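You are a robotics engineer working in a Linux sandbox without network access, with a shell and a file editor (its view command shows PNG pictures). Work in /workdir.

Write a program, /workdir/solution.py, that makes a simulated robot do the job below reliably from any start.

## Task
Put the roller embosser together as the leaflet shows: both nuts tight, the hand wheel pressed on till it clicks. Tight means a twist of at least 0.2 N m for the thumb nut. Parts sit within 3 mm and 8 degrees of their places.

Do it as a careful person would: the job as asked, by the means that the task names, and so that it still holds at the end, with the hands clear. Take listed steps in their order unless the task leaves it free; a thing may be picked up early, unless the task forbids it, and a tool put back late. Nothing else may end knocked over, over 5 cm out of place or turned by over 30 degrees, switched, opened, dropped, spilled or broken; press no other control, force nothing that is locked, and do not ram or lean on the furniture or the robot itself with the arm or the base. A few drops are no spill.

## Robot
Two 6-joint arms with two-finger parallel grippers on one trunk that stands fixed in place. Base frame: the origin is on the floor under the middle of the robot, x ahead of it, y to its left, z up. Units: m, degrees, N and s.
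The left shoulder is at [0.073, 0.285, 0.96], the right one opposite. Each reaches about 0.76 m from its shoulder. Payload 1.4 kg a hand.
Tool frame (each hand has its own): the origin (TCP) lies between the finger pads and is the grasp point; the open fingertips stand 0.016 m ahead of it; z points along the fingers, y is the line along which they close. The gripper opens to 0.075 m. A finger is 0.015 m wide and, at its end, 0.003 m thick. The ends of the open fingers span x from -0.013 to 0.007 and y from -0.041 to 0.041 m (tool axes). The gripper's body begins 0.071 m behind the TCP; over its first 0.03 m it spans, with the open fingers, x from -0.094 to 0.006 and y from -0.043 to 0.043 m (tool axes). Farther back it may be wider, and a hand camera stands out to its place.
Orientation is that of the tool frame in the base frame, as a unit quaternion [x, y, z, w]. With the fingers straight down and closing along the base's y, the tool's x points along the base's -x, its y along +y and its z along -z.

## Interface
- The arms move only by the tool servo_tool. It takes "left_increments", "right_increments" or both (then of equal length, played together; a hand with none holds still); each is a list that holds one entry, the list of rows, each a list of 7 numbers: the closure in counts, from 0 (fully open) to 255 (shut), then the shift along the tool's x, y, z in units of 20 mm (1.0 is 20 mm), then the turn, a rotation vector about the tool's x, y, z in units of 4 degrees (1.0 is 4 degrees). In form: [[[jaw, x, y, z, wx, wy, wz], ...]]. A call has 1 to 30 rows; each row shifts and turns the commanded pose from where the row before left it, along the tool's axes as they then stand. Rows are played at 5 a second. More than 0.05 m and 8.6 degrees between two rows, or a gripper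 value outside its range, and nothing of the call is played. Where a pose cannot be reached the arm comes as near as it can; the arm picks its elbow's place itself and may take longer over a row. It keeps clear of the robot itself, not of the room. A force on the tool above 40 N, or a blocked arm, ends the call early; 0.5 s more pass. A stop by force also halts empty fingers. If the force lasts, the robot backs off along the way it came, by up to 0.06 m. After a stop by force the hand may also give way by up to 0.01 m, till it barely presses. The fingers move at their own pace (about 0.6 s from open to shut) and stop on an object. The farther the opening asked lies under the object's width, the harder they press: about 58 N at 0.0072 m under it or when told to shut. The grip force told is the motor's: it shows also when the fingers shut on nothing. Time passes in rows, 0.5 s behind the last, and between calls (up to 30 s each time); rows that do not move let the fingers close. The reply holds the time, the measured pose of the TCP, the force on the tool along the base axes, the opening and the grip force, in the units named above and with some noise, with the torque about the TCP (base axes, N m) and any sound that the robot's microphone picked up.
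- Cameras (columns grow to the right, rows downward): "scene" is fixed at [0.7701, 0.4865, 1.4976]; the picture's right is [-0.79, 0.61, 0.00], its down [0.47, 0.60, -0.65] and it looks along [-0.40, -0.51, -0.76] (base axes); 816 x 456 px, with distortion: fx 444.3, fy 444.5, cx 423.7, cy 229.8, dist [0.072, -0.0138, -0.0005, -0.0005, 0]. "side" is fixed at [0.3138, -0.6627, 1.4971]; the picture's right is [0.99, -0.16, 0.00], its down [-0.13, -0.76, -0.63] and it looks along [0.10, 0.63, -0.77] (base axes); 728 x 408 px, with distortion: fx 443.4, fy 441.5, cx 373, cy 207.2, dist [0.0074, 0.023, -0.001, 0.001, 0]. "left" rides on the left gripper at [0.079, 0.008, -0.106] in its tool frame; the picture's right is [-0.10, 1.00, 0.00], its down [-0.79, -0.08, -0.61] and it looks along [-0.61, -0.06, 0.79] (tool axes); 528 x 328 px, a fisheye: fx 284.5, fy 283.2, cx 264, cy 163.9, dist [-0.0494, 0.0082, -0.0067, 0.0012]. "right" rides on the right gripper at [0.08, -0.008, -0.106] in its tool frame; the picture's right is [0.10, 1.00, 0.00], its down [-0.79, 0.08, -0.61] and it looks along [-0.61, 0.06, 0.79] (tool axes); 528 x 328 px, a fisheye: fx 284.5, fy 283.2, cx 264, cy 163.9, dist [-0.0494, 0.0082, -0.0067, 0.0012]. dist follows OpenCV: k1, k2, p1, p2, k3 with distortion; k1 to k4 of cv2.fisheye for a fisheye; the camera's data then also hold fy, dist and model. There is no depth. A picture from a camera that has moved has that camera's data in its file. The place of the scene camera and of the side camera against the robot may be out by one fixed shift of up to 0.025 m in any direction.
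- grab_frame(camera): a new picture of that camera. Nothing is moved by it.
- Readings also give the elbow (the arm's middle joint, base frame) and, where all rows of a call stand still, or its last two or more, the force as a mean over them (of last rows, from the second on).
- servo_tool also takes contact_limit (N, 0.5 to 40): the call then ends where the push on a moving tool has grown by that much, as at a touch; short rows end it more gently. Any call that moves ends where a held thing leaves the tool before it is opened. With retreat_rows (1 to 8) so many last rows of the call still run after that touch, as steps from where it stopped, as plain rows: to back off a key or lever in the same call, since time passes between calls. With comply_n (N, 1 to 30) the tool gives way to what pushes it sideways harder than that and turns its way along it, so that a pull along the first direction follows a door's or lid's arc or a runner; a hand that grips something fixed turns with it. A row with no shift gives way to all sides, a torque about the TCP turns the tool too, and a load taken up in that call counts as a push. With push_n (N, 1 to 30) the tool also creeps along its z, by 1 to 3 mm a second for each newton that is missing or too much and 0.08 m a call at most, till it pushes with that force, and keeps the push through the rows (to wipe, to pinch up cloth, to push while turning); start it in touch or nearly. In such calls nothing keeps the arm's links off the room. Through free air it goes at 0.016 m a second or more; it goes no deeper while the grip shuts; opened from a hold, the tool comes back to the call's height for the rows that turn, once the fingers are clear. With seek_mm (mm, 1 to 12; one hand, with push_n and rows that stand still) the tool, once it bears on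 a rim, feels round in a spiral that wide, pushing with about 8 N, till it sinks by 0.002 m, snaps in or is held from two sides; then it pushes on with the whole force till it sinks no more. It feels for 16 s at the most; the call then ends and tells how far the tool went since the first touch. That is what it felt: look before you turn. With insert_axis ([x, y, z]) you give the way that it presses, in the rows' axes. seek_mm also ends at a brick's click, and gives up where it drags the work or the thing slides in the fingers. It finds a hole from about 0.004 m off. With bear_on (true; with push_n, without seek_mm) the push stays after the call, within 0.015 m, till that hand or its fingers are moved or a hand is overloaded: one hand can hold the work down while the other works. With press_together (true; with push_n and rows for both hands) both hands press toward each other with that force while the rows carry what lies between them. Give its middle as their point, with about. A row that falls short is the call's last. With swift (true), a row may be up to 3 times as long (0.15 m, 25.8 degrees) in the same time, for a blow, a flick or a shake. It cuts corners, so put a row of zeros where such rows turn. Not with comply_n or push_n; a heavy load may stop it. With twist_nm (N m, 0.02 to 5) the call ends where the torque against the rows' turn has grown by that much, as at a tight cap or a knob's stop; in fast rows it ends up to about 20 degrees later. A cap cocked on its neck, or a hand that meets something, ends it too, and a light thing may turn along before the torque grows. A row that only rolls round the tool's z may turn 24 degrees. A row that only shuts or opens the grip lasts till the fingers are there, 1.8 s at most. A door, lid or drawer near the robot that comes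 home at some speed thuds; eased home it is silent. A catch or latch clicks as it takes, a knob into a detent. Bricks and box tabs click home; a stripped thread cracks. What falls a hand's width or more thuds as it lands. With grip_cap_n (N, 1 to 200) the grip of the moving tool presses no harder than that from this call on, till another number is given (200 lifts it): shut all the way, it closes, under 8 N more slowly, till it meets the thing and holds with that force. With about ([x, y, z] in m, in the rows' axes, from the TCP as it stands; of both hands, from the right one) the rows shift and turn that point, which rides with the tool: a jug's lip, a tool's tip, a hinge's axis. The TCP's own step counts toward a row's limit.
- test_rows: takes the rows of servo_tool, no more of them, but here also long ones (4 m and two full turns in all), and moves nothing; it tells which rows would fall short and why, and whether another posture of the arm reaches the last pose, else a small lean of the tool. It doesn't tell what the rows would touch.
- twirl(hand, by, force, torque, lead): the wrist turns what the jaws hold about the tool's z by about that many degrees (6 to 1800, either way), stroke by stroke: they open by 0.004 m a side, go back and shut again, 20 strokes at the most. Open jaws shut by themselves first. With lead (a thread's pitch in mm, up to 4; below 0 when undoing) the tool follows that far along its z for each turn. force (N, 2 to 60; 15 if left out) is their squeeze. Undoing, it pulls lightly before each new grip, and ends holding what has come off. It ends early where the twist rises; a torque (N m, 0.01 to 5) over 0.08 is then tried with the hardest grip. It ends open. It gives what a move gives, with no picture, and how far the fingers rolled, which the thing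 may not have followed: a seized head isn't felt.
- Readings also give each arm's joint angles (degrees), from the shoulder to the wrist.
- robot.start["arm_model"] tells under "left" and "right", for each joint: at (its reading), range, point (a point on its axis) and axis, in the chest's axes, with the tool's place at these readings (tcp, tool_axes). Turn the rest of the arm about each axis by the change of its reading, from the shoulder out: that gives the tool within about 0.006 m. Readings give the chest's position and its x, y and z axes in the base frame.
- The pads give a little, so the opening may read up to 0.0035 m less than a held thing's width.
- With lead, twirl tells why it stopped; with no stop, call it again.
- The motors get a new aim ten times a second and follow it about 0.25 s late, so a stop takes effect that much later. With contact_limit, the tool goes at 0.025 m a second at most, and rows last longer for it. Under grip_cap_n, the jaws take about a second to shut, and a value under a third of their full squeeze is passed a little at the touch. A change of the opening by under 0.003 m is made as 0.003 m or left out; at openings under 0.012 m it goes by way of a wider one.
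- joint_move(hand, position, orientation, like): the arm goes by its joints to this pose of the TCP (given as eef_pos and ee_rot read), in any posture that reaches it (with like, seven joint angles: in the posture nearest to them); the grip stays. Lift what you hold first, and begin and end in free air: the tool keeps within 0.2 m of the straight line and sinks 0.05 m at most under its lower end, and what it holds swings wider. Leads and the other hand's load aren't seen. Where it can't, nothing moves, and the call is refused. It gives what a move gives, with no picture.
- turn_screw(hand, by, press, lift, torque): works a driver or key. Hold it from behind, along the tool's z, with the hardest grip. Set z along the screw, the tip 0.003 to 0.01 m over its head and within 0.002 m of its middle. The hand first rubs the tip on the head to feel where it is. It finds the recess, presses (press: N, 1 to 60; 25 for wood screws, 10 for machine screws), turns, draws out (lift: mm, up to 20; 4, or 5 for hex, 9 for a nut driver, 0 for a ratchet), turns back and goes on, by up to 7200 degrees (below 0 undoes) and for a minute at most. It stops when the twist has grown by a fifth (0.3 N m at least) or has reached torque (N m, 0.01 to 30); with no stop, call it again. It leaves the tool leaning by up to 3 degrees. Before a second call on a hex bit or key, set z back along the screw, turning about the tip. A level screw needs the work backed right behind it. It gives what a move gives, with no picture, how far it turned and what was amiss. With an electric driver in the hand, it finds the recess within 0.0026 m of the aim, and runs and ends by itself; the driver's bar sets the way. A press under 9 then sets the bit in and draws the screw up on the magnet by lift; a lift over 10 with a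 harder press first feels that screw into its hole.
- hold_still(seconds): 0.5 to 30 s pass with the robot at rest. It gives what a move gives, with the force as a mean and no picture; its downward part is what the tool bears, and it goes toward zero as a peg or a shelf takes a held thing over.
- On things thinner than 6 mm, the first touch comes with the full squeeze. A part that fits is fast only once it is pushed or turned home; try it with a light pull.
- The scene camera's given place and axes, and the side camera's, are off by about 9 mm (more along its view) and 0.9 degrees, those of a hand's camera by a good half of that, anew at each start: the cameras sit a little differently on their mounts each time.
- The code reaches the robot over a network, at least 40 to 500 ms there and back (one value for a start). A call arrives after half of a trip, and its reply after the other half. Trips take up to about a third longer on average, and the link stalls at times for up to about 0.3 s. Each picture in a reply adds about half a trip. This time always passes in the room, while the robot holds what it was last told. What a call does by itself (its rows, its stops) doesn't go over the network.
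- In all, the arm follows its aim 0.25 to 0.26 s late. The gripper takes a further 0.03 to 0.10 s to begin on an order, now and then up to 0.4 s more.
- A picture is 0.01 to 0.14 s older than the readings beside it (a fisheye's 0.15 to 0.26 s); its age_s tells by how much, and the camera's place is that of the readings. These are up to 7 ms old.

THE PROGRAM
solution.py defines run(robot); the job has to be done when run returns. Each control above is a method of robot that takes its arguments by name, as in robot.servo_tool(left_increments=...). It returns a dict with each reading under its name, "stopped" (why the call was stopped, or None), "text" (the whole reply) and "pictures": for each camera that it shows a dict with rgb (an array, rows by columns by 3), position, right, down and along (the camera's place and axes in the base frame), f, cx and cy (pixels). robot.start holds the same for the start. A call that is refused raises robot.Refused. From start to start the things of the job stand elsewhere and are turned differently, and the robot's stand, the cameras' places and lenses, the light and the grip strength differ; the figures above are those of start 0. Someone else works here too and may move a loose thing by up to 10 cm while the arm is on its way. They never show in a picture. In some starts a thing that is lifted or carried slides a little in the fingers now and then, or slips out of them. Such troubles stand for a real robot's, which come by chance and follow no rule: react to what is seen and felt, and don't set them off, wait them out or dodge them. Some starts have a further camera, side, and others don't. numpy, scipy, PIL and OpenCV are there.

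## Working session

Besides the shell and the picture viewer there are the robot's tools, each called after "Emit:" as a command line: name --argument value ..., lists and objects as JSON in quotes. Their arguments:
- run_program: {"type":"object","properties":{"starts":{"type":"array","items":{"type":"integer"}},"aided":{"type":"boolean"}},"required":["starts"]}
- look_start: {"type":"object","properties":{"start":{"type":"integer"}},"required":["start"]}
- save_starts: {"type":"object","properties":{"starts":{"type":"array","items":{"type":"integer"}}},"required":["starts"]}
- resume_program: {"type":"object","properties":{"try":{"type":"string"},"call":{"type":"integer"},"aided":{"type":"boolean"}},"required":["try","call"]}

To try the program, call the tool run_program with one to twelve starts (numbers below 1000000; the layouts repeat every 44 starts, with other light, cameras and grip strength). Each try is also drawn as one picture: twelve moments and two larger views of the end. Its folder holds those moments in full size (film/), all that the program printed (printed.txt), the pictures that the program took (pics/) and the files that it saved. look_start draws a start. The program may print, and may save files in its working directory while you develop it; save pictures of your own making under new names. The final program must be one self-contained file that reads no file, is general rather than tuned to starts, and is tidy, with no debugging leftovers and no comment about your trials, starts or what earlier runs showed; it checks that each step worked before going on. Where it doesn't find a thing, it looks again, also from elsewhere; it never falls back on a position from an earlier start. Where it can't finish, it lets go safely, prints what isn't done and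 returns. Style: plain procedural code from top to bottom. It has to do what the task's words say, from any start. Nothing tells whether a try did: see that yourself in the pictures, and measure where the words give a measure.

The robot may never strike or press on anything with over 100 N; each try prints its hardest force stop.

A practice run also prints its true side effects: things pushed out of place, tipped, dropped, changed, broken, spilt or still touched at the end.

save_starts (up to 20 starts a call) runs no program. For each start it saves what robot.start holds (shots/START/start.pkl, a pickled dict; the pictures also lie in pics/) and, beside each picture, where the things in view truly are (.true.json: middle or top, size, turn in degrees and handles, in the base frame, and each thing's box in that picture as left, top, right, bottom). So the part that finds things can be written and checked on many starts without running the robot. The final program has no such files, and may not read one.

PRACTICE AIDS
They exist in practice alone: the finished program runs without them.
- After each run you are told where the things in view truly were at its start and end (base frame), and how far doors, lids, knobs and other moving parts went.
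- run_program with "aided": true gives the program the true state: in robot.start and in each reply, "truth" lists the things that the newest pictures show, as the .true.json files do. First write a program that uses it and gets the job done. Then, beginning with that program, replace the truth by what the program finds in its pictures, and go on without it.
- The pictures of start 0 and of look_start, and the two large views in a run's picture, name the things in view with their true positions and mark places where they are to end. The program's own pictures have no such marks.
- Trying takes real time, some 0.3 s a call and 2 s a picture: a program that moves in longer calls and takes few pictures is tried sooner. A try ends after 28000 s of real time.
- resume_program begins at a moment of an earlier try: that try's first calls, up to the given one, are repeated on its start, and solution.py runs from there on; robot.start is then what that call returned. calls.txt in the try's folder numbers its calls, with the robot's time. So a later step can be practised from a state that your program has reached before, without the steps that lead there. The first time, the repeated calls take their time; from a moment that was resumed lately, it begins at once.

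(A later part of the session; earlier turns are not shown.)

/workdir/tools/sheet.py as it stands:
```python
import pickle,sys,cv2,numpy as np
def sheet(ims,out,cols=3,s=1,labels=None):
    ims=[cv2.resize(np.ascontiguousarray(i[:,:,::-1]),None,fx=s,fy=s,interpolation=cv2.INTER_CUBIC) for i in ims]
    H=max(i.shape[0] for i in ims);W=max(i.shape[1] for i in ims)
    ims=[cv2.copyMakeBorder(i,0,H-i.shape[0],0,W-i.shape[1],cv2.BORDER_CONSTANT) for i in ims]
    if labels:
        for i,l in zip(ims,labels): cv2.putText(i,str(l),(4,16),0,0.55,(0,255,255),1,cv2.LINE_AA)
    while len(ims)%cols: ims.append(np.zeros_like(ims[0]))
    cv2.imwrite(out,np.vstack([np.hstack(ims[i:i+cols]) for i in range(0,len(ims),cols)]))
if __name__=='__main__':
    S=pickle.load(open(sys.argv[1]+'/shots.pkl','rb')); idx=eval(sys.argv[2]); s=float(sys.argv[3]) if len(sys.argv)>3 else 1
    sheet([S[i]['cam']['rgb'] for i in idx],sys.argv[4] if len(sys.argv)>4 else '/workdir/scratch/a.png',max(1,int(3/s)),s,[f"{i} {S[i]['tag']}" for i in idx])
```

```bash
cd /workdir; wc -l src/*.py tools/*.py; cat solution.py; cat tools/live.py tools/lib.py tools/ed.py
```

```text
   189 src/a_geom.py
   102 src/b_track.py
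    93 src/c_arm.py
   102 src/d_parts.py
   188 src/e_fit.py
    93 src/f_find.py
   242 src/g_detect.py
   179 src/h_robot.py
   158 src/j_survey.py
   259 src/k_plan.py
   141 src/l_handle.py
    88 src/m_seat.py
    75 src/n_nuts.py
    37 src/p_build.py
    30 tools/cam.py
     9 tools/crop.py
    35 tools/dev.py
    41 tools/dev2.py
    10 tools/ed.py
     5 tools/lib.py
    69 tools/live.py
    58 tools/off.py
    12 tools/sheet.py
    12 tools/truth.py
  2227 total
import sys; sys.path.insert(0,'/workdir/tools')
from live import *
def run(robot):
    cell=load(Proxy(robot),'/workdir/runs/019_start32/s1.pkl')
    log(true_in_frame('half'))
    S=SEATS[2];plan=fetch(cell,S);t=plan['thing']
    ok=put_in(cell,plan);t['seat']=S;t['pose']=cell['frame']['pose']@S['pose']
    S=SEATS[-1];plan=fetch(cell,S);arm=plan['arm'];log(true_in_frame('rubber'),arm['opening'])
    place=inverse(cell['frame']['pose'])@plan['end']
    travel(cell, arm, tool_for(cell, arm, place, .032))
    line_up(cell, arm, place, .022)
    save(cell,'w0')
    ok=lower(cell,arm,place,.014,.009)
    v=look_at_frame(cell,arm);note_look(cell,arm,v,place);log(ok,true_in_frame('wheel'),true_in_frame('rubber'));state(cell,arm)
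    save(cell,'w1')
    R0=arm['read'];x=cell['frame']['pose'][:3,0]
    for i in range(8):
        step=gap(arm['read'],R0);step[:3]-=x*(step[:3]@x);step[:3]-=x*.004
        play(cell,[(arm,line(arm['aim'],nudged(arm['aim'],step),.03)+[nudged(arm['aim'],step)]*2)]);state(cell,arm,f'push {gap(R0,arm["read"])*U}')
        if i%2: v=take_view(cell,arm);log(true_in_frame('wheel'),true_in_frame('rubber'),G['F'][:3,3]*1000)
    shot(cell,v,'end')
# helpers for test programs that run on the robot
import sys; sys.path[:0]=['/workdir/tools']
from lib import *
exec(compile(src(),'SRC','exec'))
from sheet import sheet
np.set_printoptions(suppress=True,precision=2,linewidth=200)
U=np.array([1000]*3+[57.3]*3)
NAME={'embosser frame':'frame','half bearing':'half','double bearing':'double','spring pad':'pad','rubber roller':'rubber','flower roller':'flower','top bridge':'bridge','feed plate':'feed','thumb nut':'nut','hand wheel':'wheel'}
G={'calls':0,'truth':None,'log':None}
def log(*a):
    if G['log'] is None: G['log']=open('log.txt','w')
    print(f"[{G['calls']}]",*a,file=G['log'],flush=True)
class Proxy:
    def __init__(s,r): s.r=r;s.start=r.start;s.Refused=r.Refused;G.update(calls=0,log=None,truth=r.start.get('truth'))
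    def __getattr__(s,n):
        def call(**k):
            G['calls']+=1;r=getattr(s.r,n)(**k);G['last']=r
            if r.get('truth'): G['truth']=r['truth']
            if n=='servo_tool':
                for l in r['text'].split('\n'):
                    if not l.startswith(('time_s','left_','right_','left ','right ','chest','stopped')) and l.strip(): log('NOTE',l[:200])
            if r.get('stopped'): log('STOPPED',n,r['stopped'])
            for l in r['text'].split('\n'):
                if any(w in l.lower() for w in('sound','heard','click','thud','crack')): log('HEARD',l[:200])
            return r
        return call
def state(cell,arm,tag=''):
    r=cell['reply'];h=arm['hand']
    log(tag,'lag',gap(arm['aim'],arm['read'])*U,'F',r.get(h+'_mean force',r[h+'_wrist_force']),'T',r[h+'_wrist_torque'],'w',arm['opening'],r['stopped'] or '')
def save(cell,name):
    c={k:v for k,v in cell.items() if k not in('robot','reply','grasps')}
    sh=[(t,t.pop('shape')) for t in cell['things']+[cell[k] for k in('mat','ground','rests','leaflet')]]
    pickle.dump((c,G['calls']),open(f'{name}.pkl','wb'))
    for t,s in sh: t['shape']=s
    log('SAVED',name)
def load(robot,path):
    c,n=pickle.load(open(path,'rb'))
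    for t in c['things']+[c[k] for k in('mat','ground','rests','leaflet')]: t['shape']=SHAPES[t['kind']]
    c.update(robot=robot,grasps={})
    for t in c['things']:
        if t['kind'] in('flower','wheel') and not t['seat'] and t['pose'][1,0]>0: t['pose']=t['pose']@turn(Z,180)
    if robot: G['calls']=n;take_in(c,robot.start)
    return c
def drawn(view,things,others=None,s=2,g=0.7):
    im=cv2.resize((255*(view['rgb']/255)**g).astype(np.uint8),None,fx=s,fy=s,interpolation=cv2.INTER_CUBIC)
    for t in things:
        e=edges_of(view,t,*visible_outline(view,t,things if others is None else others))
        for u in e['pixels']: cv2.circle(im,(int(((u[0]+.5)*s-.5)*16),int(((u[1]+.5)*s-.5)*16)),8,(0,255,255),-1,cv2.LINE_AA,4)
    return im
def shot(cell,view,name,things=None):
    cv2.imwrite(f"{G['calls']:03d}_{name}.jpg",drawn(view,things or cell['things'],cell['things'])[:,:,::-1])
def raw(v): return dict(hand=v['arm']['hand'],rgb=v['rgb'],lens=v['lens'],read=v['read'],camera=v['camera'],opening=v['opening'],mount=v['arm']['mount'])
def true_in_frame(kind,near=None):
    T=G['truth'];F=[t for t in T if t['name']=='embosser frame']
    if F: G['F']=shift(*F[0]['centre'])@turn(Z,F[0]['yaw'])@shift(z=-.056)
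    return [(apply(inverse(G['F']),t['centre']).round(4)*1000,t['tilt'],t['yaw'],[round(z*1000-749) for z in t['foot_top_z']]) for t in T if NAME.get(t['name'])==kind and np.linalg.norm(apply(inverse(G['F']),t['centre'])[:2])<.125]
def file_view(cell,path,opening):
    import json
    j=json.load(open(path+'.json'));j['rgb']=cv2.imread(path+'.png')[:,:,::-1].copy()
    return make_view(cell['arms'][path.endswith('right')],j,opening)
def crop(view,things,others=None,r=55,s=4):
    u=project(view['lens'],apply(inverse(view['camera']),things[0]['pose'][:3,3][None]))[0]
    return cv2.getRectSubPix(drawn(view,things,others,s),(2*r*s,2*r*s),(float(u[0]*s),float(u[1]*s)))
def trace(cell,arm,place,radius): log('   r%.1f'%(radius*1000),gap(place,inverse(cell['frame']['pose'])@arm['held']['pose'])*U,cell['reply'][arm['hand']+'_wrist_force'])
def note_look(cell,arm,view,place):
    t=arm['held'];shot(cell,view,t['kind'])
    log('look F%.2f P%.2f/%.0f'%(cell['frame']['support'],t['support'],t['seen']),'slip',gap(arm['as taken'],arm['in hand'])*U,'at',gap(place,inverse(cell['frame']['pose'])@t['pose'])*U,'true',[(p-place[:3,3]*1000,a) for p,a,*b in true_in_frame(t['kind']) if np.linalg.norm(p[:2]-place[:2,3]*1000)<20][-1:])
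def note_plan(cell,S,plan): log('PLAN',S['name'],plan['arm']['hand'],'cost %.0f moves %d rise %.1f'%(plan['cost'],plan['moves'],plan['release']['rise']*1000))
def brief(r): return ' | '.join(l for l in r['text'].split('\n') if not l.startswith(('left_','right_','left ','right ','chest')))
import glob,pickle,sys,os,time
def src(*names):
    g={}
    code=''.join(open(f).read() for f in sorted(glob.glob('/workdir/src/*.py')) if not names or os.path.basename(f)[0] in names)
    return code
def sub(f,a,b):
    f='/workdir/src/'+f if '/' not in f else f
    s=open(f).read(); assert s.count(a)==1,(f,a,s.count(a)); open(f,'w').write(s.replace(a,b))
def redef(f,name,new):
    """replace the top-level function `name`"""
    import re
    f='/workdir/src/'+f if '/' not in f else f
    s=open(f).read(); m=re.search(r'^def '+name+r'\(.*?(?=\n\n\n|\Z)',s,re.S|re.M); assert m,name
    end='\n' if m.end()==len(s) else ''
    open(f,'w').write(s[:m.start()]+new.strip('\n')+end+s[m.end():])
```

```bash
cd /workdir; cat src/a_geom.py src/b_track.py src/c_arm.py
```

```text
import cv2
import numpy as np
from scipy.optimize import least_squares
from scipy.spatial import ConvexHull
from scipy.spatial.transform import Rotation

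MM = 0.001
BEVEL = 0.8 * MM
X, Y, Z = np.eye(3)


# ---------------------------------------------------------------- poses (4 x 4 matrices)

def pose(rotation=None, position=(0, 0, 0)):
    result = np.eye(4)
    if rotation is not None:
        result[:3, :3] = rotation
    result[:3, 3] = position
    return result


def shift(x=0.0, y=0.0, z=0.0):
    return pose(None, (x, y, z))


def spin(rotation_vector):
    return cv2.Rodrigues(np.asarray(rotation_vector, float))[0]


def turn(axis, degrees):
    return pose(spin(np.asarray(axis) * np.radians(degrees)))


def spin_of(rotation):
    return Rotation.from_matrix(rotation[:3, :3]).as_rotvec()


def inverse(a):
    return pose(a[:3, :3].T, -a[:3, :3].T @ a[:3, 3])


def apply(a, points):
    return np.asarray(points) @ a[:3, :3].T + a[:3, 3]


def unit(vectors):
    return vectors / np.maximum(np.linalg.norm(vectors, axis=-1, keepdims=True), 1e-12)


def nudged(a, step, pivot=None):
    """Pose a, shifted by step[:3] and turned by step[3:] about the pivot (its own origin by default)."""
    pivot = a[:3, 3] if pivot is None else pivot
    rotation = spin(step[3:6])
    return pose(rotation @ a[:3, :3], pivot + rotation @ (a[:3, 3] - pivot) + step[:3])


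def gap(a, b, pivot=None):
    """The step that takes pose a to pose b, as nudged takes it."""
    pivot = a[:3, 3] if pivot is None else pivot
    change = b @ inverse(a)
    return np.r_[apply(change, pivot) - pivot, spin_of(change)]


def apart(a, b):
    """Distance (m) and angle (degrees) between two poses."""
    step = gap(a, b)
    return np.linalg.norm(step[:3]), np.degrees(np.linalg.norm(step[3:]))


def angle_between(u, v):
    return np.degrees(np.arccos(np.clip(unit(u) @ unit(v), -1, 1)))


def heading(vector):
    return np.degrees(np.arctan2(vector[1], vector[0]))


def skew(v):
    return np.array([[0, -v[2], v[1]], [v[2], 0, -v[0]], [-v[1], v[0], 0.0]])


# ---------------------------------------------------------------- shapes made of boxes and rods

def hull_planes(corners):
    return np.unique(ConvexHull(corners).equations.round(7), axis=0)


def distance_to(pieces, points):
    """How far (at least) each point is from the nearest of the convex pieces; below 0 inside one."""
    return np.min([(points @ planes[:, :3].T + planes[:, 3]).max(-1) for planes in pieces], axis=0)


def blocked(pieces, points, eye, margin=-0.12 * MM, spared=0.0):
    """Which points have a convex piece, grown by the margin, between them and the eye and not just next to them."""
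    found = np.zeros(len(points), bool)
    least = spared / np.linalg.norm(points - eye, axis=1)
    for planes in pieces:
        start = planes[:, :3] @ points.T + (planes[:, 3:] - margin)
        slope = (planes[:, :3] @ eye + planes[:, 3] - margin)[:, None] - start
        slope[np.abs(slope) < 1e-12] = 1e-12
        where = -start / slope
        found |= np.maximum(np.where(slope < 0, where, 0).max(0), least) < np.where(slope > 0, where, 1).min(0)
    return found


def circle(axis, centre, radius, count):
    """Points on a circle round a coordinate axis, and their tangents."""
    u, v = np.eye(3)[(axis + 1) % 3], np.eye(3)[(axis + 2) % 3]
    angles = (np.arange(count)[:, None] + 0.5) * 2 * np.pi / count
    return centre + radius * (np.cos(angles) * u + np.sin(angles) * v), np.cos(angles) * v - np.sin(angles) * u


def spaced(low, high, step):
    count = max(1, int(round((high - low) / step)))
    return low + (np.arange(count) + 0.5) * (high - low) / count


def make_shape(boxes=(), rods=(), holes=(), step=1.0):
    """Boxes (x0, x1, y0, y1, z0, z1), rods (axis, start, length, radius), holes (axis, centre, radius), in mm."""
    boxes = [np.sort(np.reshape(box, (3, 2)) * MM, axis=1) for box in boxes]
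    rods = [(axis, np.array(start) * MM, length * MM, radius * MM) for axis, start, length, radius in rods]
    step *= MM
    corners = [np.stack(np.meshgrid(*box), -1).reshape(-1, 3) for box in boxes]
    corners += [np.vstack([circle(axis, start + end * np.eye(3)[axis], radius, 16 + int(radius / MM))[0] for end in (0, length)])
                for axis, start, length, radius in rods]
    pieces = [hull_planes(c) for c in corners]
    points, tangents, asides, skin, normals = [], [], [], [], []
    for box in boxes:
        for axis in range(3):
            u, v = (axis + 1) % 3, (axis + 2) % 3
            for a in box[u]:
                for b in box[v]:
                    line = np.zeros((len(spaced(*box[axis], step)), 3))
                    line[:, axis], line[:, u], line[:, v] = spaced(*box[axis], step), a, b
                    points.append(line)
                    tangents.append(np.eye(3)[[axis] * len(line)])
                    asides.append(np.eye(3)[[u] * len(line)])
            for side, outward in zip(box[axis], (-1, 1)):
                grid = np.stack(np.meshgrid(spaced(*box[u], 2 * step), spaced(*box[v], 2 * step)), -1).reshape(-1, 2)
                face = np.full((len(grid), 3), side)
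                face[:, [u, v]] = grid
                skin.append(face)
                normals.append(outward * np.eye(3)[[axis] * len(face)])
    for axis, start, length, radius in rods:
        along = np.eye(3)[axis]
        for end, outward in ((0, -1), (length, 1)):
            ring, tangent = circle(axis, start + end * along, radius, max(12, int(6.3 * radius / step)))
            points.append(ring)
            tangents.append(tangent)
            asides.append(np.tile(along, (len(ring), 1)))
            for share in (0.5, 0.8):
                skin.append(circle(axis, start + end * along, share * radius, max(6, int(2 * radius / step)))[0])
                normals.append(np.tile(outward * along, (len(skin[-1]), 1)))
        for place in spaced(0, length, 2 * step):
            ring, tangent = circle(axis, start + place * along, radius, max(8, int(3 * radius / step)))
            skin.append(ring)
            normals.append(np.cross(tangent, along))
    points, tangents, asides = np.vstack(points), np.vstack(tangents), np.vstack(asides)
    across = np.cross(tangents, asides)
    quarters = np.array([a * asides + b * across for a in (-1, 1) for b in (-1, 1)])
    filled = np.array([distance_to(pieces, points + 0.25 * MM * quarter) < 0 for quarter in quarters])
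    outward = -(quarters * filled[:, :, None]).sum(0) * (filled.sum(0) == 1)[:, None]
    points, tangents, outward = [values[filled.sum(0) % 2 == 1] for values in (points, tangents, outward)]
    for axis, centre, radius in holes:
        ring, tangent = circle(axis, np.array(centre) * MM, radius * MM, 20)
        points, tangents, outward = np.vstack([points, ring]), np.vstack([tangents, tangent]), np.vstack([outward, 0 * ring])
    skin, normals = np.vstack(skin), np.vstack(normals)
    bare = distance_to(pieces, skin + 0.3 * MM * normals) > 0
    return {"pieces": pieces, "points": points, "tangents": tangents, "outward": outward, "rods": rods, "step": step,
            "corners": np.vstack(corners), "radius": np.linalg.norm(np.vstack(corners), axis=1).max(), "skin": skin[bare], "normals": normals[bare]}


def outline(shape, eye):
    """Points and tangents on those edges of a shape that are seen from the eye (all in the shape's frame)."""
    points, tangents = [shape["points"]], [shape["tangents"]]
    for axis, start, length, radius in shape["rods"]:
        along = np.eye(3)[axis]
        toward = (eye - start) * (1 - along)
        sine = min(radius / max(np.linalg.norm(toward), 1e-9), 1.0)
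        for side in (-1, 1):
            offset = radius * (sine * unit(toward) + side * np.sqrt(1 - sine ** 2) * np.cross(along, unit(toward)))
            points.append(start + offset + spaced(0, length, shape["step"])[:, None] * along)
            tangents.append(np.tile(along, (len(points[-1]), 1)))
    points, tangents = np.vstack(points), np.vstack(tangents)
    seen = ~blocked(shape["pieces"], points, eye)
    sideways = unit(np.cross(shape["tangents"], eye - shape["points"]))
    reach = (sideways * shape["outward"]).sum(1, keepdims=True)
    points[:len(reach)] -= BEVEL * sideways * np.sign(reach) * np.maximum(np.abs(reach) - 1, 0.29 * np.abs(reach))
    return points[seen], tangents[seen]


# ---------------------------------------------------------------- pictures

def project(lens, points, with_slope=False):
    """Pixels of points given in the frame of a fisheye camera, and optionally d(pixel) / d(point)."""
    x, y, z = points[:, 0], points[:, 1], points[:, 2]
    radius = np.maximum(np.hypot(x, y), 1e-9)
    angle = np.minimum(np.arctan2(radius, z), 1.35)
    k = lens["dist"]
    a2 = angle ** 2
    scale = angle * (1 + a2 * (k[0] + a2 * (k[1] + a2 * (k[2] + a2 * k[3])))) / radius
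    focal = np.array([lens["f"], lens["fy"]])
    pixels = points[:, :2] * scale[:, None] * focal + [lens["cx"], lens["cy"]]
    if not with_slope:
        return pixels
    growth = (1 + a2 * (3 * k[0] + a2 * (5 * k[1] + a2 * (7 * k[2] + a2 * 9 * k[3])))) / (radius ** 2 + z ** 2)
    outward = points[:, :2] / radius[:, None]
    slope = np.zeros((len(points), 2, 3))
    slope[:, :, :2] = scale[:, None, None] * np.eye(2) + (growth * z - scale)[:, None, None] * outward[:, :, None] * outward[:, None, :]
    slope[:, :, 2] = -(growth * radius)[:, None] * outward
    return pixels, slope * focal[:, None]


def sight_lines(lens, pixels):
    """Unit directions, in the camera's frame, of the given pixels."""
    flat = (np.reshape(pixels, (-1, 2)) - [lens["cx"], lens["cy"]]) / [lens["f"], lens["fy"]]
    bent = np.maximum(np.linalg.norm(flat, axis=1), 1e-9)
    angles = np.linspace(0, 1.35, 300)
    table = angles * np.polyval(np.r_[lens["dist"][3::-1], 1], angles ** 2)
    angle = np.interp(bent, table, angles)
    return np.c_[flat * (np.sin(angle) / bent)[:, None], np.cos(angle)]


def sample(image, pixels):
    """The image's values at an array of (column, row) places."""
    flat = np.reshape(pixels, (-1, 2)).astype(np.float32)
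    padded = np.resize(flat, ((len(flat) // 1024 + 1) * 1024, 2)).reshape(-1, 1024, 2)
    values = cv2.remap(image, padded, None, cv2.INTER_LINEAR, borderMode=cv2.BORDER_REPLICATE)
    return values.reshape((-1,) + image.shape[2:])[:len(flat)].reshape(pixels.shape[:-1] + image.shape[2:])


def in_picture(view, pixels, border=3):
    rows, columns = view["rgb"].shape[:2]
    return (pixels > border).all(-1) & (pixels < [columns - 1 - border, rows - 1 - border]).all(-1)


def edge_images(rgb):
    """A picture's colour gradients, and the gain that brings their grain to the size 1."""
    light = rgb.astype(np.float32) / 255
    smooth = cv2.GaussianBlur(light ** 1.35, (0, 0), 0.7)
    gradients = np.dstack([cv2.Scharr(smooth, -1, 1, 0), cv2.Scharr(smooth, -1, 0, 1)])
    gain = (cv2.GaussianBlur(light.max(2), (0, 0), 1.5) + 0.05) ** -0.85
    grain = max(np.median((np.linalg.norm(gradients, axis=2) * gain)[light.max(2) >= min(0.15, light.max())]), 0.2)
    return {"gradients": (gradients * 2000).astype(np.int16), "gain": gain / grain / 2000, "lines": None}


def given_pose(picture):
    axes = np.array([picture["right"], picture["down"], picture["along"]]).T
    return pose(Rotation.from_matrix(axes).as_matrix(), picture["position"])


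def line_field(view, blur):
    """For each pixel, the doubled direction of the edge there, as long as the edge is clear (0 to 1)."""
    if view["lines"] is None:
        scaled = view["gradients"] * view["gain"][:, :, None]
        dx, dy = scaled[:, :, :3], scaled[:, :, 3:]
        xx, yy, xy = (dx * dx).sum(2), (dy * dy).sum(2), (dx * dy).sum(2)
        view["lines"] = np.dstack([xx - yy, 2 * xy]) / (xx + yy + 12)[:, :, None]
    return cv2.GaussianBlur(view["lines"], (0, 0), blur)


def drawn_edges(view, in_camera, points, tangents, step):
    """Edge points as a view shows them: places in the camera's frame, pixels, normals and lengths in pixels."""
    points, tangents = apply(in_camera, points), tangents @ in_camera[:3, :3].T
    pixels, slope = project(view["lens"], points, True)
    along = np.einsum("nij,nj->ni", slope, tangents)
    length = np.linalg.norm(along, axis=1)
    keep = in_picture(view, pixels) & (length * np.linalg.norm(points, axis=1) > 0.15 * view["lens"]["f"]) & (points[:, 2] > 0.01)
    normals = unit(along[keep][:, ::-1] * [1, -1])
    return {"points": points[keep], "pixels": pixels[keep], "normals": normals, "length": np.minimum(length[keep] * step, 4.0),
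            "drift": slope[keep], "slope": np.einsum("ni,nij->nj", normals, slope[keep])}


def match_edges(view, edges, reach):
    """For each edge point, how far along its normal the picture's edge lies (pixels), and how sure that is."""
    offsets = np.arange(-reach - 1, reach + 1.01, 0.5)
    normals = edges["normals"][:, None, :]
    places = edges["pixels"][:, None, :] + offsets[:, None] * normals
    aside = 0.6 * normals[..., ::-1] * [1, -1]
    gradients = sample(view["gradients"], places + aside) / np.float32(2) + sample(view["gradients"], places - aside) / np.float32(2)
    dx, dy = gradients[..., :3], gradients[..., 3:]
    nx, ny = normals[..., :1].astype(np.float32), normals[..., 1:].astype(np.float32)
    across, along = np.linalg.norm(dx * nx + dy * ny, axis=2), np.linalg.norm(dx * ny - dy * nx, axis=2)
    left, middle, right = across[:, :-2], across[:, 1:-1], across[:, 2:]
    strength = middle * sample(view["gain"], places[:, 1:-1])
    peak = (middle >= left) & (middle > right) & (middle > 1.8 * along[:, 1:-1]) & (strength > 1.3)
    sure = peak * strength ** 2 / (strength ** 2 + 16)
    best = np.argmax(sure * np.exp(-0.5 * (offsets[1:-1] / (0.6 * reach)) ** 2), axis=1)
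    pick = np.arange(len(best)), best
    bend = np.minimum(left[pick] - 2 * middle[pick] + right[pick], -1e-6)
    return offsets[1:-1][best] + np.clip(0.25 * (left[pick] - right[pick]) / bend, -0.3, 0.3), sure[pick]


# ---------------------------------------------------------------- the arms' kinematics

DOWN = np.diag([-1.0, 1.0, -1.0])
SHOULDER_OUT, UPPER_ARM, WRIST = 0.020, 0.264, 0.074
FOREARM, FOREARM_KINK = np.hypot(0.245, 0.060), np.arctan2(0.060, 0.245)
HAND = np.array([0.044, 0.0, 0.1663])
# Joints: swing, shoulder, elbow, wrist pitch, wrist yaw, roll.
JOINT_LOW = np.radians([-110, -40, 36, -84, -80, -114])
JOINT_HIGH = np.radians([110, 110, 168, 84, 80, 114])
# An arm's error: offsets of the six joints, sag of shoulder, elbow and wrist, shift and tilt of its base.
USUAL_ERROR = np.r_[np.zeros(6), np.radians([0.5, 0, 1.2]), np.zeros(3), np.radians([0, -0.8])]
ERROR_SPREAD = np.r_[np.radians([0.6, 0.7, 0.8, 3.5, 2, 3, 0.5, 1.2, 0.8]), 0.03, 0.01, 0.01, np.radians([0.3, 0.5])]


def tool_at(arm, joints):
    """Tool poses for joint angles (one set or an array of sets)."""
    swing, shoulder, elbow, pitch, yaw, roll = np.moveaxis(np.asarray(joints, float), -1, 0)
    fore, link = shoulder + elbow - FOREARM_KINK, shoulder + elbow + pitch
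    out = SHOULDER_OUT + UPPER_ARM * np.sin(shoulder) + FOREARM * np.sin(fore) + WRIST * np.sin(link)
    up = UPPER_ARM * np.cos(shoulder) + FOREARM * np.cos(fore) + WRIST * np.cos(link)
    rotation = (Rotation.from_euler("ZYX", np.stack([swing, link - np.pi, yaw], -1))
                * Rotation.from_rotvec(-roll[..., None] * Z)).as_matrix() @ DOWN
    tools = np.zeros(np.shape(swing) + (4, 4))
    tools[..., :3, :3], tools[..., 3, 3] = rotation, 1
    tools[..., :3, 3] = arm["shoulder"] + np.stack([out * np.cos(swing), out * np.sin(swing), up], -1) + rotation @ HAND
    return tools


def joints_at(arm, tools):
    """Joint angles for tool poses; for a pose beyond the reach the elbow's angle goes on falling."""
    rotation = tools[..., :3, :3] @ DOWN
    x, y, up = np.moveaxis(tools[..., :3, 3] - tools[..., :3, :3] @ HAND - arm["shoulder"], -1, 0)
    swing = np.arctan2(y, x)
    cosine, sine = np.cos(swing)[..., None], np.sin(swing)[..., None]
    ahead = cosine * rotation[..., 0, :] + sine * rotation[..., 1, :]
    aside = cosine * rotation[..., 1, :] - sine * rotation[..., 0, :]
    link = np.pi + np.arctan2(ahead[..., 2], rotation[..., 2, 2])
    out, up = np.hypot(x, y) - SHOULDER_OUT - WRIST * np.sin(link), up - WRIST * np.cos(link)
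    stretch = (out ** 2 + up ** 2 - UPPER_ARM ** 2 - FOREARM ** 2) / (2 * UPPER_ARM * FOREARM)
    bend = np.arccos(np.clip(stretch, -1, 1))
    shoulder = np.arctan2(out, up) - np.arctan2(FOREARM * np.sin(bend), UPPER_ARM + FOREARM * np.cos(bend))
    elbow = bend + FOREARM_KINK
    return np.stack([swing, shoulder, elbow - 3 * np.maximum(stretch - 1, 0), link - shoulder - elbow,
                     -np.arcsin(np.clip(aside[..., 2], -1, 1)), -np.arctan2(aside[..., 0], aside[..., 1])], -1)


def joint_errors(error, joints):
    """What the readings of the joints miss: a fixed offset each, and sag under the arm's weight."""
    upper, fore, link = np.moveaxis(np.sin(np.cumsum(joints[..., 1:4], -1) - [0, FOREARM_KINK, 0]), -1, 0)
    sag = np.stack([upper + 0.6 * fore + 0.4 * link - 0.9, fore + 0.6 * link - 0.9, link - 0.3], -1) * error[6:9]
    return error[:6] + sag @ np.eye(6)[1:4]


def base_error(arm, error):
    return nudged(np.eye(4), np.r_[error[9:14], 0], arm["shoulder"])


def true_tool(arm, read, error=None):
    """Where the tool is when it reads so."""
    error = arm["error"] if error is None else error
    joints = joints_at(arm, read)
    return base_error(arm, error) @ tool_at(arm, joints + joint_errors(error, joints))


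def read_joints(arm, tools):
    """The joint readings at which the tool truly has these poses."""
    joints = joints_at(arm, inverse(base_error(arm, arm["error"])) @ tools)
    return joints - joint_errors(arm["error"], joints - arm["error"][:6])


def joint_room(arm, tools):
    """How far (degrees) the joint nearest to its end is from it, both as read and in truth."""
    both = np.stack([read_joints(arm, tools), joints_at(arm, tools)])
    return np.degrees(np.minimum(both - JOINT_LOW, JOINT_HIGH - both).min((0, -1)))


def tip_error(arm, error):
    read = tool_at(arm, np.radians([-120 * arm["shoulder"][1] / 3, 25, 90, 60, 0, 0]))
    return (true_tool(arm, read, error) - read)[:3, 3]


def usual_error(arm, wrist_offsets=(0, 0, 0)):
    error = USUAL_ERROR + np.r_[0, 0, 0, wrist_offsets, np.zeros(8)]
    error[9:12] = -tip_error(arm, error)
    return error


def first_error_weights(arm):
    """The errors are small, and they nearly cancel at the fingertips in the middle of the work space."""
    slopes = np.transpose([tip_error(arm, step) for step in np.eye(14) * 1e-4]) * 1e4
    return np.diag(ERROR_SPREAD ** -2.0) + slopes.T @ slopes / (4 * MM) ** 2
```

```bash
cd /workdir; cat src/d_parts.py src/e_fit.py
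```

```text
# ---------------------------------------------------------------- the parts of the kit and the gripper (mm)

AXIS_Y, SLOT_X, STUD_Y, SILL, POST_TOP, STUD_TOP, PIN_TOP = 17.5, 80.0, 21.0, 24.0, 95.0, 111.0, 102.0
FEED_X, FEED_Y, FEED_TOP, FEED_PIN_TOP = 58.0, -34.5, 46.0, 54.0
ROLLERS, COLLAR = ("rubber", "flower"), 7 * MM
MAT_HALF, MAT_RIM, MAT_THICKNESS = np.array([150.0, 380.0]), 6.0, 9.0


def frame_shape():
    """The origin is under the middle of the base; x runs toward the hand wheel, y away from the feed plate."""
    boxes, rods = [(-94, 94, -62.5, 62.5, 0, 11)], []
    for s in (-1, 1):
        boxes.append((s * 74, s * 86, AXIS_Y - 11.5, AXIS_Y + 11.5, 11, SILL))
        boxes.append((s * 52.25, s * 63.75, FEED_Y - 11, FEED_Y + 11, 11, FEED_TOP))
        rods.append((2, (s * FEED_X, FEED_Y, FEED_TOP), FEED_PIN_TOP - FEED_TOP, 2))
        for t in (-1, 1):
            boxes.append((s * 74, s * 86, AXIS_Y + t * 11.5, AXIS_Y + t * 30, 11, POST_TOP))
            top, radius = (STUD_TOP, 2.8) if s == t else (PIN_TOP, 2.4)
            rods.append((2, (s * SLOT_X, AXIS_Y + t * STUD_Y, POST_TOP), top - POST_TOP, radius))
    return make_shape(boxes, rods, step=2)


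def slider_shape(height, upper_groove, lower_groove):
    boxes = [(-9.5, 9.5, -5.5, 5.5, lower_groove - height / 2, height / 2 - upper_groove)]
    for t in (-1, 1):
        boxes.append((-9.5, 9.5, t * 5.5, t * 11, -height / 2, height / 2))
        boxes += [(s * 6.5, s * 9.5, t * 11, t * 16, -height / 2, height / 2) for s in (-1, 1)]
    return make_shape(boxes)


def roller_shape(with_stub):
    rods = [(0, (-92, 0, 0), 189 if with_stub else 184, 4.9), (0, (-49.5, 0, 0), 99, 15),
            (0, (-70, 0, 0), 4.5, 7), (0, (65.5, 0, 0), 4.5, 7)]
    return make_shape([], rods + [(0, (97, 0, 0), 14, 3.8)] * with_stub, step=1.5)


SHAPES = {
    "frame": frame_shape(),
    "half": slider_shape(14, 5, 0),
    "double": slider_shape(30, 5, 5),
    "pad": slider_shape(12, 0, 0),
    "rubber": roller_shape(True),
    "flower": roller_shape(False),
    "bridge": make_shape([(-68, 68, -12, 12, -3, 3), (68, 92, -30, 30, -3, 3), (-68, -92, -30, 30, -3, 3)], [],
                         [(2, (s * SLOT_X, t * STUD_Y, z), 3.2) for s in (-1, 1) for t in (-1, 1) for z in (-3, 3)], 1.5),
    "feed": make_shape([(-66, 66, -22, 22, -5.5, -1.5), (47, 50, -22, 22, -1.5, 5.5), (-47, -50, -22, 22, -1.5, 5.5)], [],
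                       [(2, (s * FEED_X, 0, z), 2.7) for s in (-1, 1) for z in (-5.5, -1.5)], 1.5),
    "nut": make_shape([], [(2, (0, 0, -5), 10, 13)], [(2, (0, 0, z), 2.8) for z in (-5, 5)]),
    "wheel": make_shape([], [(0, (-7, 0, 0), 14, 24)], [(0, (x, 0, 0), 4) for x in (-7, 7)]),
    "mat": make_shape([np.r_[np.outer(MAT_HALF - MAT_RIM, (-1, 1)).ravel(), -0.6, 0]], step=5),
    "ground": make_shape([(-900, 900, -900, 900, -99, -MAT_THICKNESS), np.r_[np.outer(MAT_HALF, (-1, 1)).ravel(), -99, 0]], step=300),
    "rests": make_shape([(50, 112, y - 5, y + 5, 0, 8) for y in (180, 320)] + [(84, 128, y - 5, y + 5, 0, 8) for y in (-320, -220)]
                        + [(x - 3, x + 3, 215, 285, 0, 5) for x in (-111, -77, -32, 2)]
                        + [(x - 3, x + 3, -205, -175, 0, 8) for x in (6, 46)], step=3),
    "stand": make_shape([(-100, 163, -450, 450, 835, 863)], step=12),
    "leaflet": make_shape([(0, 310, -380, 140, -100, 0)], step=15),
}
LEAFLET_ON_MAT = shift(168 * MM, 0, -MAT_THICKNESS * MM) @ turn(Y, -63)
COUNTS = {"frame": 1, "bridge": 1, "rubber": 1, "flower": 1, "feed": 1, "wheel": 1, "pad": 2, "half": 4, "double": 2, "nut": 2}

# Cross sections of a finger: z, the x of its back edge, its thickness. Its front lies at x = 6.
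FINGER = np.array([(16, -4.7, 2.6), (8, -13.2, 4.2), (-12, -29.8, 8.0), (-26, -45, 14.0), (-42, -94, 20.7), (-57, -94, 23)])
FINGER_CORNERS = [np.array([(x, y, z) for z, back, thickness in pair for x in (6, back) for y in (0, thickness)]) * MM
                  for pair in (FINGER[[0, 1, 2]], FINGER[[2, 3]], FINGER[[3, 4, 5]])]
FINGER_PIECES = [hull_planes(corners) for corners in FINGER_CORNERS]
GRIPPER_BODY = make_shape([(-96, 8, -48, 48, -100, -56), (-74, -14, -30, 30, -200, -100),
                           (-14, 70, -12, 12, -114, -100), (66, 98, -22, 22, -124, -92)], step=20)


def finger_ridges():
    """Points along the four long edges of a finger and across its tip."""
    z = np.r_[16:-12:-2, -12:-58:-3]
    back, thickness = [np.interp(-z, -FINGER[:, 0], FINGER[:, k]) for k in (1, 2)]
    ridges = [np.c_[x, y, z] for x in (np.full(len(z), 6), back) for y in (np.zeros(len(z)), thickness)]
    return np.vstack(ridges + [[(x, y, 16) for x in (-2, 0.6, 3.3) for y in (0, 2.6)]]) * MM


FINGER_RIDGES = finger_ridges()


def gripper_shape(opening):
    """Convex pieces and edge points of the gripper in the tool's frame."""
    moved = [planes - np.outer(planes[:, 1], (0, 0, 0, opening / 2)) for planes in FINGER_PIECES]
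    points = FINGER_RIDGES + opening / 2 * Y
    return {"pieces": moved + [planes * (1, -1, 1, 1) for planes in moved] + GRIPPER_BODY["pieces"],
            "points": np.vstack([points, points * (1, -1, 1), GRIPPER_BODY["points"], GRIPPER_BODY["corners"]])}


def finger_edges(opening):
    """Points and tangents on the outline that the fingers show to their own camera."""
    outer = np.array([(6, 0, 16), (6, 2.6, 16), (6, 8.0, -12), (6, 19.8, -40)])
    inner = np.array([(-4.7, 0, 16), (-13.2, 0, 8), (-26.5, 0.4, -8), (-36, 0.9, -20)])
    points, tangents = [], []
    for line in (outer, inner) if opening > 0.03 else (outer,):
        for a, b in zip(line[:-1], line[1:]):
            places = spaced(0, np.linalg.norm(b - a), 0.8)
            points.append((a + places[:, None] * unit(b - a)) * MM + opening / 2 * Y)
            tangents.append(np.tile(unit(b - a), (len(places), 1)))
    points, tangents = np.vstack(points), np.vstack(tangents)
    return np.vstack([points, points * (1, -1, 1)]), np.vstack([tangents, tangents * (1, -1, 1)])


# ---------------------------------------------------------------- fitting shapes to the views

def spread_of(metres, degrees, axes=np.eye(3)):
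    """The covariance of a pose that is known so well along and about the given axes."""
    both = np.kron(np.eye(2), axes)
    return both @ np.diag(np.r_[np.ones(3) * metres, np.radians(np.ones(3) * degrees)] ** 2) @ both.T


def make_thing(kind, where, spread=None):
    return {"kind": kind, "shape": SHAPES[kind], "pose": where, "spread": spread, "seat": None}


STAND = make_thing("stand", np.eye(4))


def make_view(arm, picture, opening):
    view = {"rgb": picture["rgb"], "lens": {key: picture[key] for key in ("f", "fy", "cx", "cy", "dist")}, "arm": arm,
            "opening": opening, "read": given_pose(picture) @ inverse(arm["given mount"]), **edge_images(picture["rgb"])}
    view["camera"] = expected_camera(view)
    return view


def expected_camera(view, step=np.zeros(14)):
    arm = view["arm"]
    return true_tool(arm, view["read"], arm["error"] + step) @ arm["mount"]


def hidden(view, points, others):
    """Which points the gripper or one of the other things covers."""
    mount, eye = view["arm"]["mount"], view["camera"][:3, 3]
    in_tool = apply(mount @ inverse(view["camera"]), points)
    covered = blocked(gripper_shape(view["opening"])["pieces"][:7], in_tool, mount[:3, 3], 0.7 * MM, 1.2 * MM)
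    lines = unit(points - eye)
    for other in list(others) + [STAND] * int(eye[0] < 0.17):
        near = (np.linalg.norm(np.cross(lines, other["pose"][:3, 3] - eye), axis=1) < other["shape"]["radius"] + MM) & ~covered
        if near.any() and other["kind"] != "mat":
            back = inverse(other["pose"])
            covered[near] = blocked(other["shape"]["pieces"], apply(back, points[near]), apply(back, eye), 0.4 * MM, 1.5 * MM)
    return covered


def visible_outline(view, thing, others):
    """The points and tangents, in the thing's frame, of the edges that the view can show."""
    where = inverse(view["camera"]) @ thing["pose"]
    points, tangents = outline(thing["shape"], inverse(where)[:3, 3])
    keep = in_picture(view, project(view["lens"], apply(where, points)), -20)
    keep[keep] = ~hidden(view, apply(thing["pose"], points[keep]), [other for other in others if other is not thing])
    return points[keep], tangents[keep]


def edges_of(view, thing, points, tangents):
    return drawn_edges(view, inverse(view["camera"]) @ thing["pose"], points, tangents, thing["shape"]["step"])


def edge_terms(view, edges, reach):
    """How far each edge point has to move, its weight, and how well the picture already bears it out."""
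    offsets, sure = match_edges(view, edges, reach)
    weights = 0.5 * sure * edges["length"] / (1 + (offsets / (0.3 * reach)) ** 2) ** 2
    return offsets, weights, sure * np.exp(-0.5 * (offsets / 0.8) ** 2)


def adjust(views, things, reaches, others=(), cameras=None, learn=()):
    """Moves the things, the cameras (if their spread is given) and the errors of the arms in learn till the edges fit.

    Each thing gets the spread of the fit, the length of its edges in view (pixels) and the share of them that is borne out."""
    first_camera, first_arm = 6 * len(things), 6 * (len(things) + len(views))
    priors = [(thing.get("expected", thing["pose"]), np.linalg.inv(thing["spread"])) for thing in things]
    errors, outlines = [arm["error"] for arm in learn], {}
    for turn_number, reach in enumerate(reaches):
        size = first_arm + 14 * len(learn)
        matrix, pull = np.eye(size) * 1e-6, np.zeros(size)

        def add(columns, slopes, weights, wanted):
            weighted = slopes.T * weights if weights.ndim == 1 else slopes.T @ weights
            matrix[np.ix_(columns, columns)] += weighted @ slopes
            pull[columns] += weighted @ wanted

        for j, thing in enumerate(things):
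            own = np.arange(6 * j, 6 * j + 6)
            add(own, np.eye(6), priors[j][1], gap(thing["pose"], priors[j][0]))
            lengths, borne = 1e-9, 0.0
            for i, view in enumerate(views):
                if turn_number % 3 == 0:
                    outlines[i, j] = visible_outline(view, thing, others)
                edges = edges_of(view, thing, *outlines[i, j])
                if len(edges["points"]) > 5:
                    offsets, weights, agrees = edge_terms(view, edges, reach)
                    lengths, borne = lengths + edges["length"].sum(), borne + agrees @ edges["length"]
                    eye = view["camera"]
                    slopes, points = edges["slope"] @ eye[:3, :3].T, apply(eye, edges["points"])
                    slopes = np.c_[slopes, np.cross(points - thing["pose"][:3, 3], slopes), -slopes, -np.cross(points - eye[:3, 3], slopes)]
                    columns = own if cameras is None else np.r_[own, first_camera + 6 * i + np.arange(6)]
                    add(columns, slopes[:, :len(columns)], weights, offsets)
            thing["seen"], thing["support"] = lengths, borne / lengths
        for i, view in enumerate(() if cameras is None else views):
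            expected, columns, slopes = expected_camera(view), first_camera + 6 * i + np.arange(6), np.eye(6)
            for k, arm in enumerate(learn):
                if arm is view["arm"]:
                    columns = np.r_[columns, first_arm + 14 * k + np.arange(14)]
                    slopes = np.c_[slopes, np.transpose([gap(expected, expected_camera(view, step)) for step in np.eye(14) * 1e-4]) * -1e4]
            add(columns, slopes, np.linalg.inv(cameras), gap(view["camera"], expected))
        for k, arm in enumerate(learn):
            add(first_arm + 14 * k + np.arange(14), np.eye(14), arm["error weights"], errors[k] - arm["error"])
        spreads = np.linalg.inv(matrix)
        step = spreads @ pull
        for j, thing in enumerate(things):
            thing["pose"] = nudged(thing["pose"], step[6 * j:6 * j + 6])
            thing["fit spread"] = spreads[6 * j:6 * j + 6, 6 * j:6 * j + 6]
        for i, view in enumerate(views):
            view["camera"] = nudged(view["camera"], step[first_camera + 6 * i:][:6])
        for k, arm in enumerate(learn):
            own = slice(first_arm + 14 * k, first_arm + 14 * k + 14)
            arm["error"], arm["fit weights"] = arm["error"] + step[own], np.linalg.inv(spreads[own, own])


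def agreement(field, pixels, normals):
    """How well a line field bears out edges at these pixels (-1 to 1)."""
    found = sample(field, pixels)
    return found[..., 0] * (normals[..., 0] ** 2 - normals[..., 1] ** 2) + found[..., 1] * 2 * normals[..., 0] * normals[..., 1]


def find_mount(arm, views):
    """Finds where the camera sits on its hand from the fingers' outline. Returns the share of it that fits."""
    def edges_in(view, mount):
        return drawn_edges(view, inverse(mount), *finger_edges(view["opening"]), 0.8 * MM)

    mount = arm["given mount"]
    moves = np.stack(np.meshgrid(*[np.arange(-14, 14.1, 1.5) * MM] * 3), -1).reshape(-1, 3)
    scores = -np.linalg.norm(moves, axis=1)
    for view in views:
        edges = {key: values[::4] for key, values in edges_in(view, mount).items()}
        pixels = project(view["lens"], (edges["points"] - (moves @ mount[:3, :3])[:, None]).reshape(-1, 3))
        scores = scores + agreement(line_field(view, 1.5), pixels.reshape(len(moves), -1, 2), edges["normals"]).mean(1)
    mount = shift(*moves[np.argmax(scores)]) @ mount
    for reach in (5, 4, 3, 3, 2, 2):
        matrix = np.linalg.inv(spread_of(6 * MM, 0.4))
        pull, support = matrix @ gap(mount, arm["given mount"]), []
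        for view in views:
            edges = edges_in(view, mount)
            offsets, weights, agrees = edge_terms(view, edges, reach)
            slopes = -np.c_[edges["slope"] @ mount[:3, :3].T, np.cross(edges["points"], edges["slope"]) @ mount[:3, :3].T]
            matrix, pull = matrix + slopes.T * weights @ slopes / len(views), pull + slopes.T @ (weights * offsets) / len(views)
            support.append(agrees.mean())
        mount = nudged(mount, np.linalg.solve(matrix, pull))
    arm["mount"] = mount
    return max(support)


def thinned(edges, count):
    """So many of the edge points, evenly spread along the edges."""
    total = np.cumsum(edges["length"])
    chosen = np.searchsorted(total, spaced(0, total[-1], total[-1] / count))
    return {key: values[chosen] for key, values in edges.items()}


def search_step(shown, pivot, spread, count=700):
    """The small step of things that best brings their edges onto the lines of the views. Shown holds views with edges."""
    rng, root, groups = np.random.default_rng(0), np.linalg.cholesky(spread), []
    for view, edges in shown:
        if edges["length"].sum() > 40:
            edges = thinned(edges, 120)
            drift = edges["drift"] @ view["camera"][:3, :3].T
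            drift = np.dstack([drift, np.cross((apply(view["camera"], edges["points"]) - pivot)[:, None], drift)])
            groups.append((line_field(view, 2.0), edges, (drift @ root).reshape(-1, 6)))
    tries = np.vstack([np.zeros(6), rng.normal(size=(2 * count, 6))])
    for shrink in (0.5, 0.3, 0.18, 0.1, 0):
        scores = -0.004 * (tries ** 2).sum(1)
        for field, edges, drift in groups:
            scores += agreement(field, edges["pixels"] + (tries @ drift.T).reshape(len(tries), -1, 2), edges["normals"]).mean(1) / len(groups)
        best = tries[np.argsort(-scores)[:15]]
        tries = np.vstack([best, best[rng.integers(15, size=count // 2)] + shrink * rng.normal(size=(count // 2, 6))])
    return root @ best[0]


def search_camera(view, things, others, spread):
    """Roughly aligns a view's camera with things whose places are known. The spread is that of the tool."""
    pivot = (view["camera"] @ inverse(view["arm"]["mount"]))[:3, 3]
    parts = [edges_of(view, thing, *visible_outline(view, thing, others)) for thing in things]
    edges = {key: np.concatenate([part[key] for part in parts]) for key in parts[0]}
    view["camera"] = nudged(view["camera"], -search_step([(view, edges)], pivot, spread), pivot)


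def search_thing(views, thing, others):
    """Roughly aligns a thing with the views, within its spread."""
    shown = [(view, edges_of(view, thing, *visible_outline(view, thing, others))) for view in views]
    thing["pose"] = nudged(thing["pose"], search_step(shown, thing["pose"][:3, 3], thing["spread"]))
```

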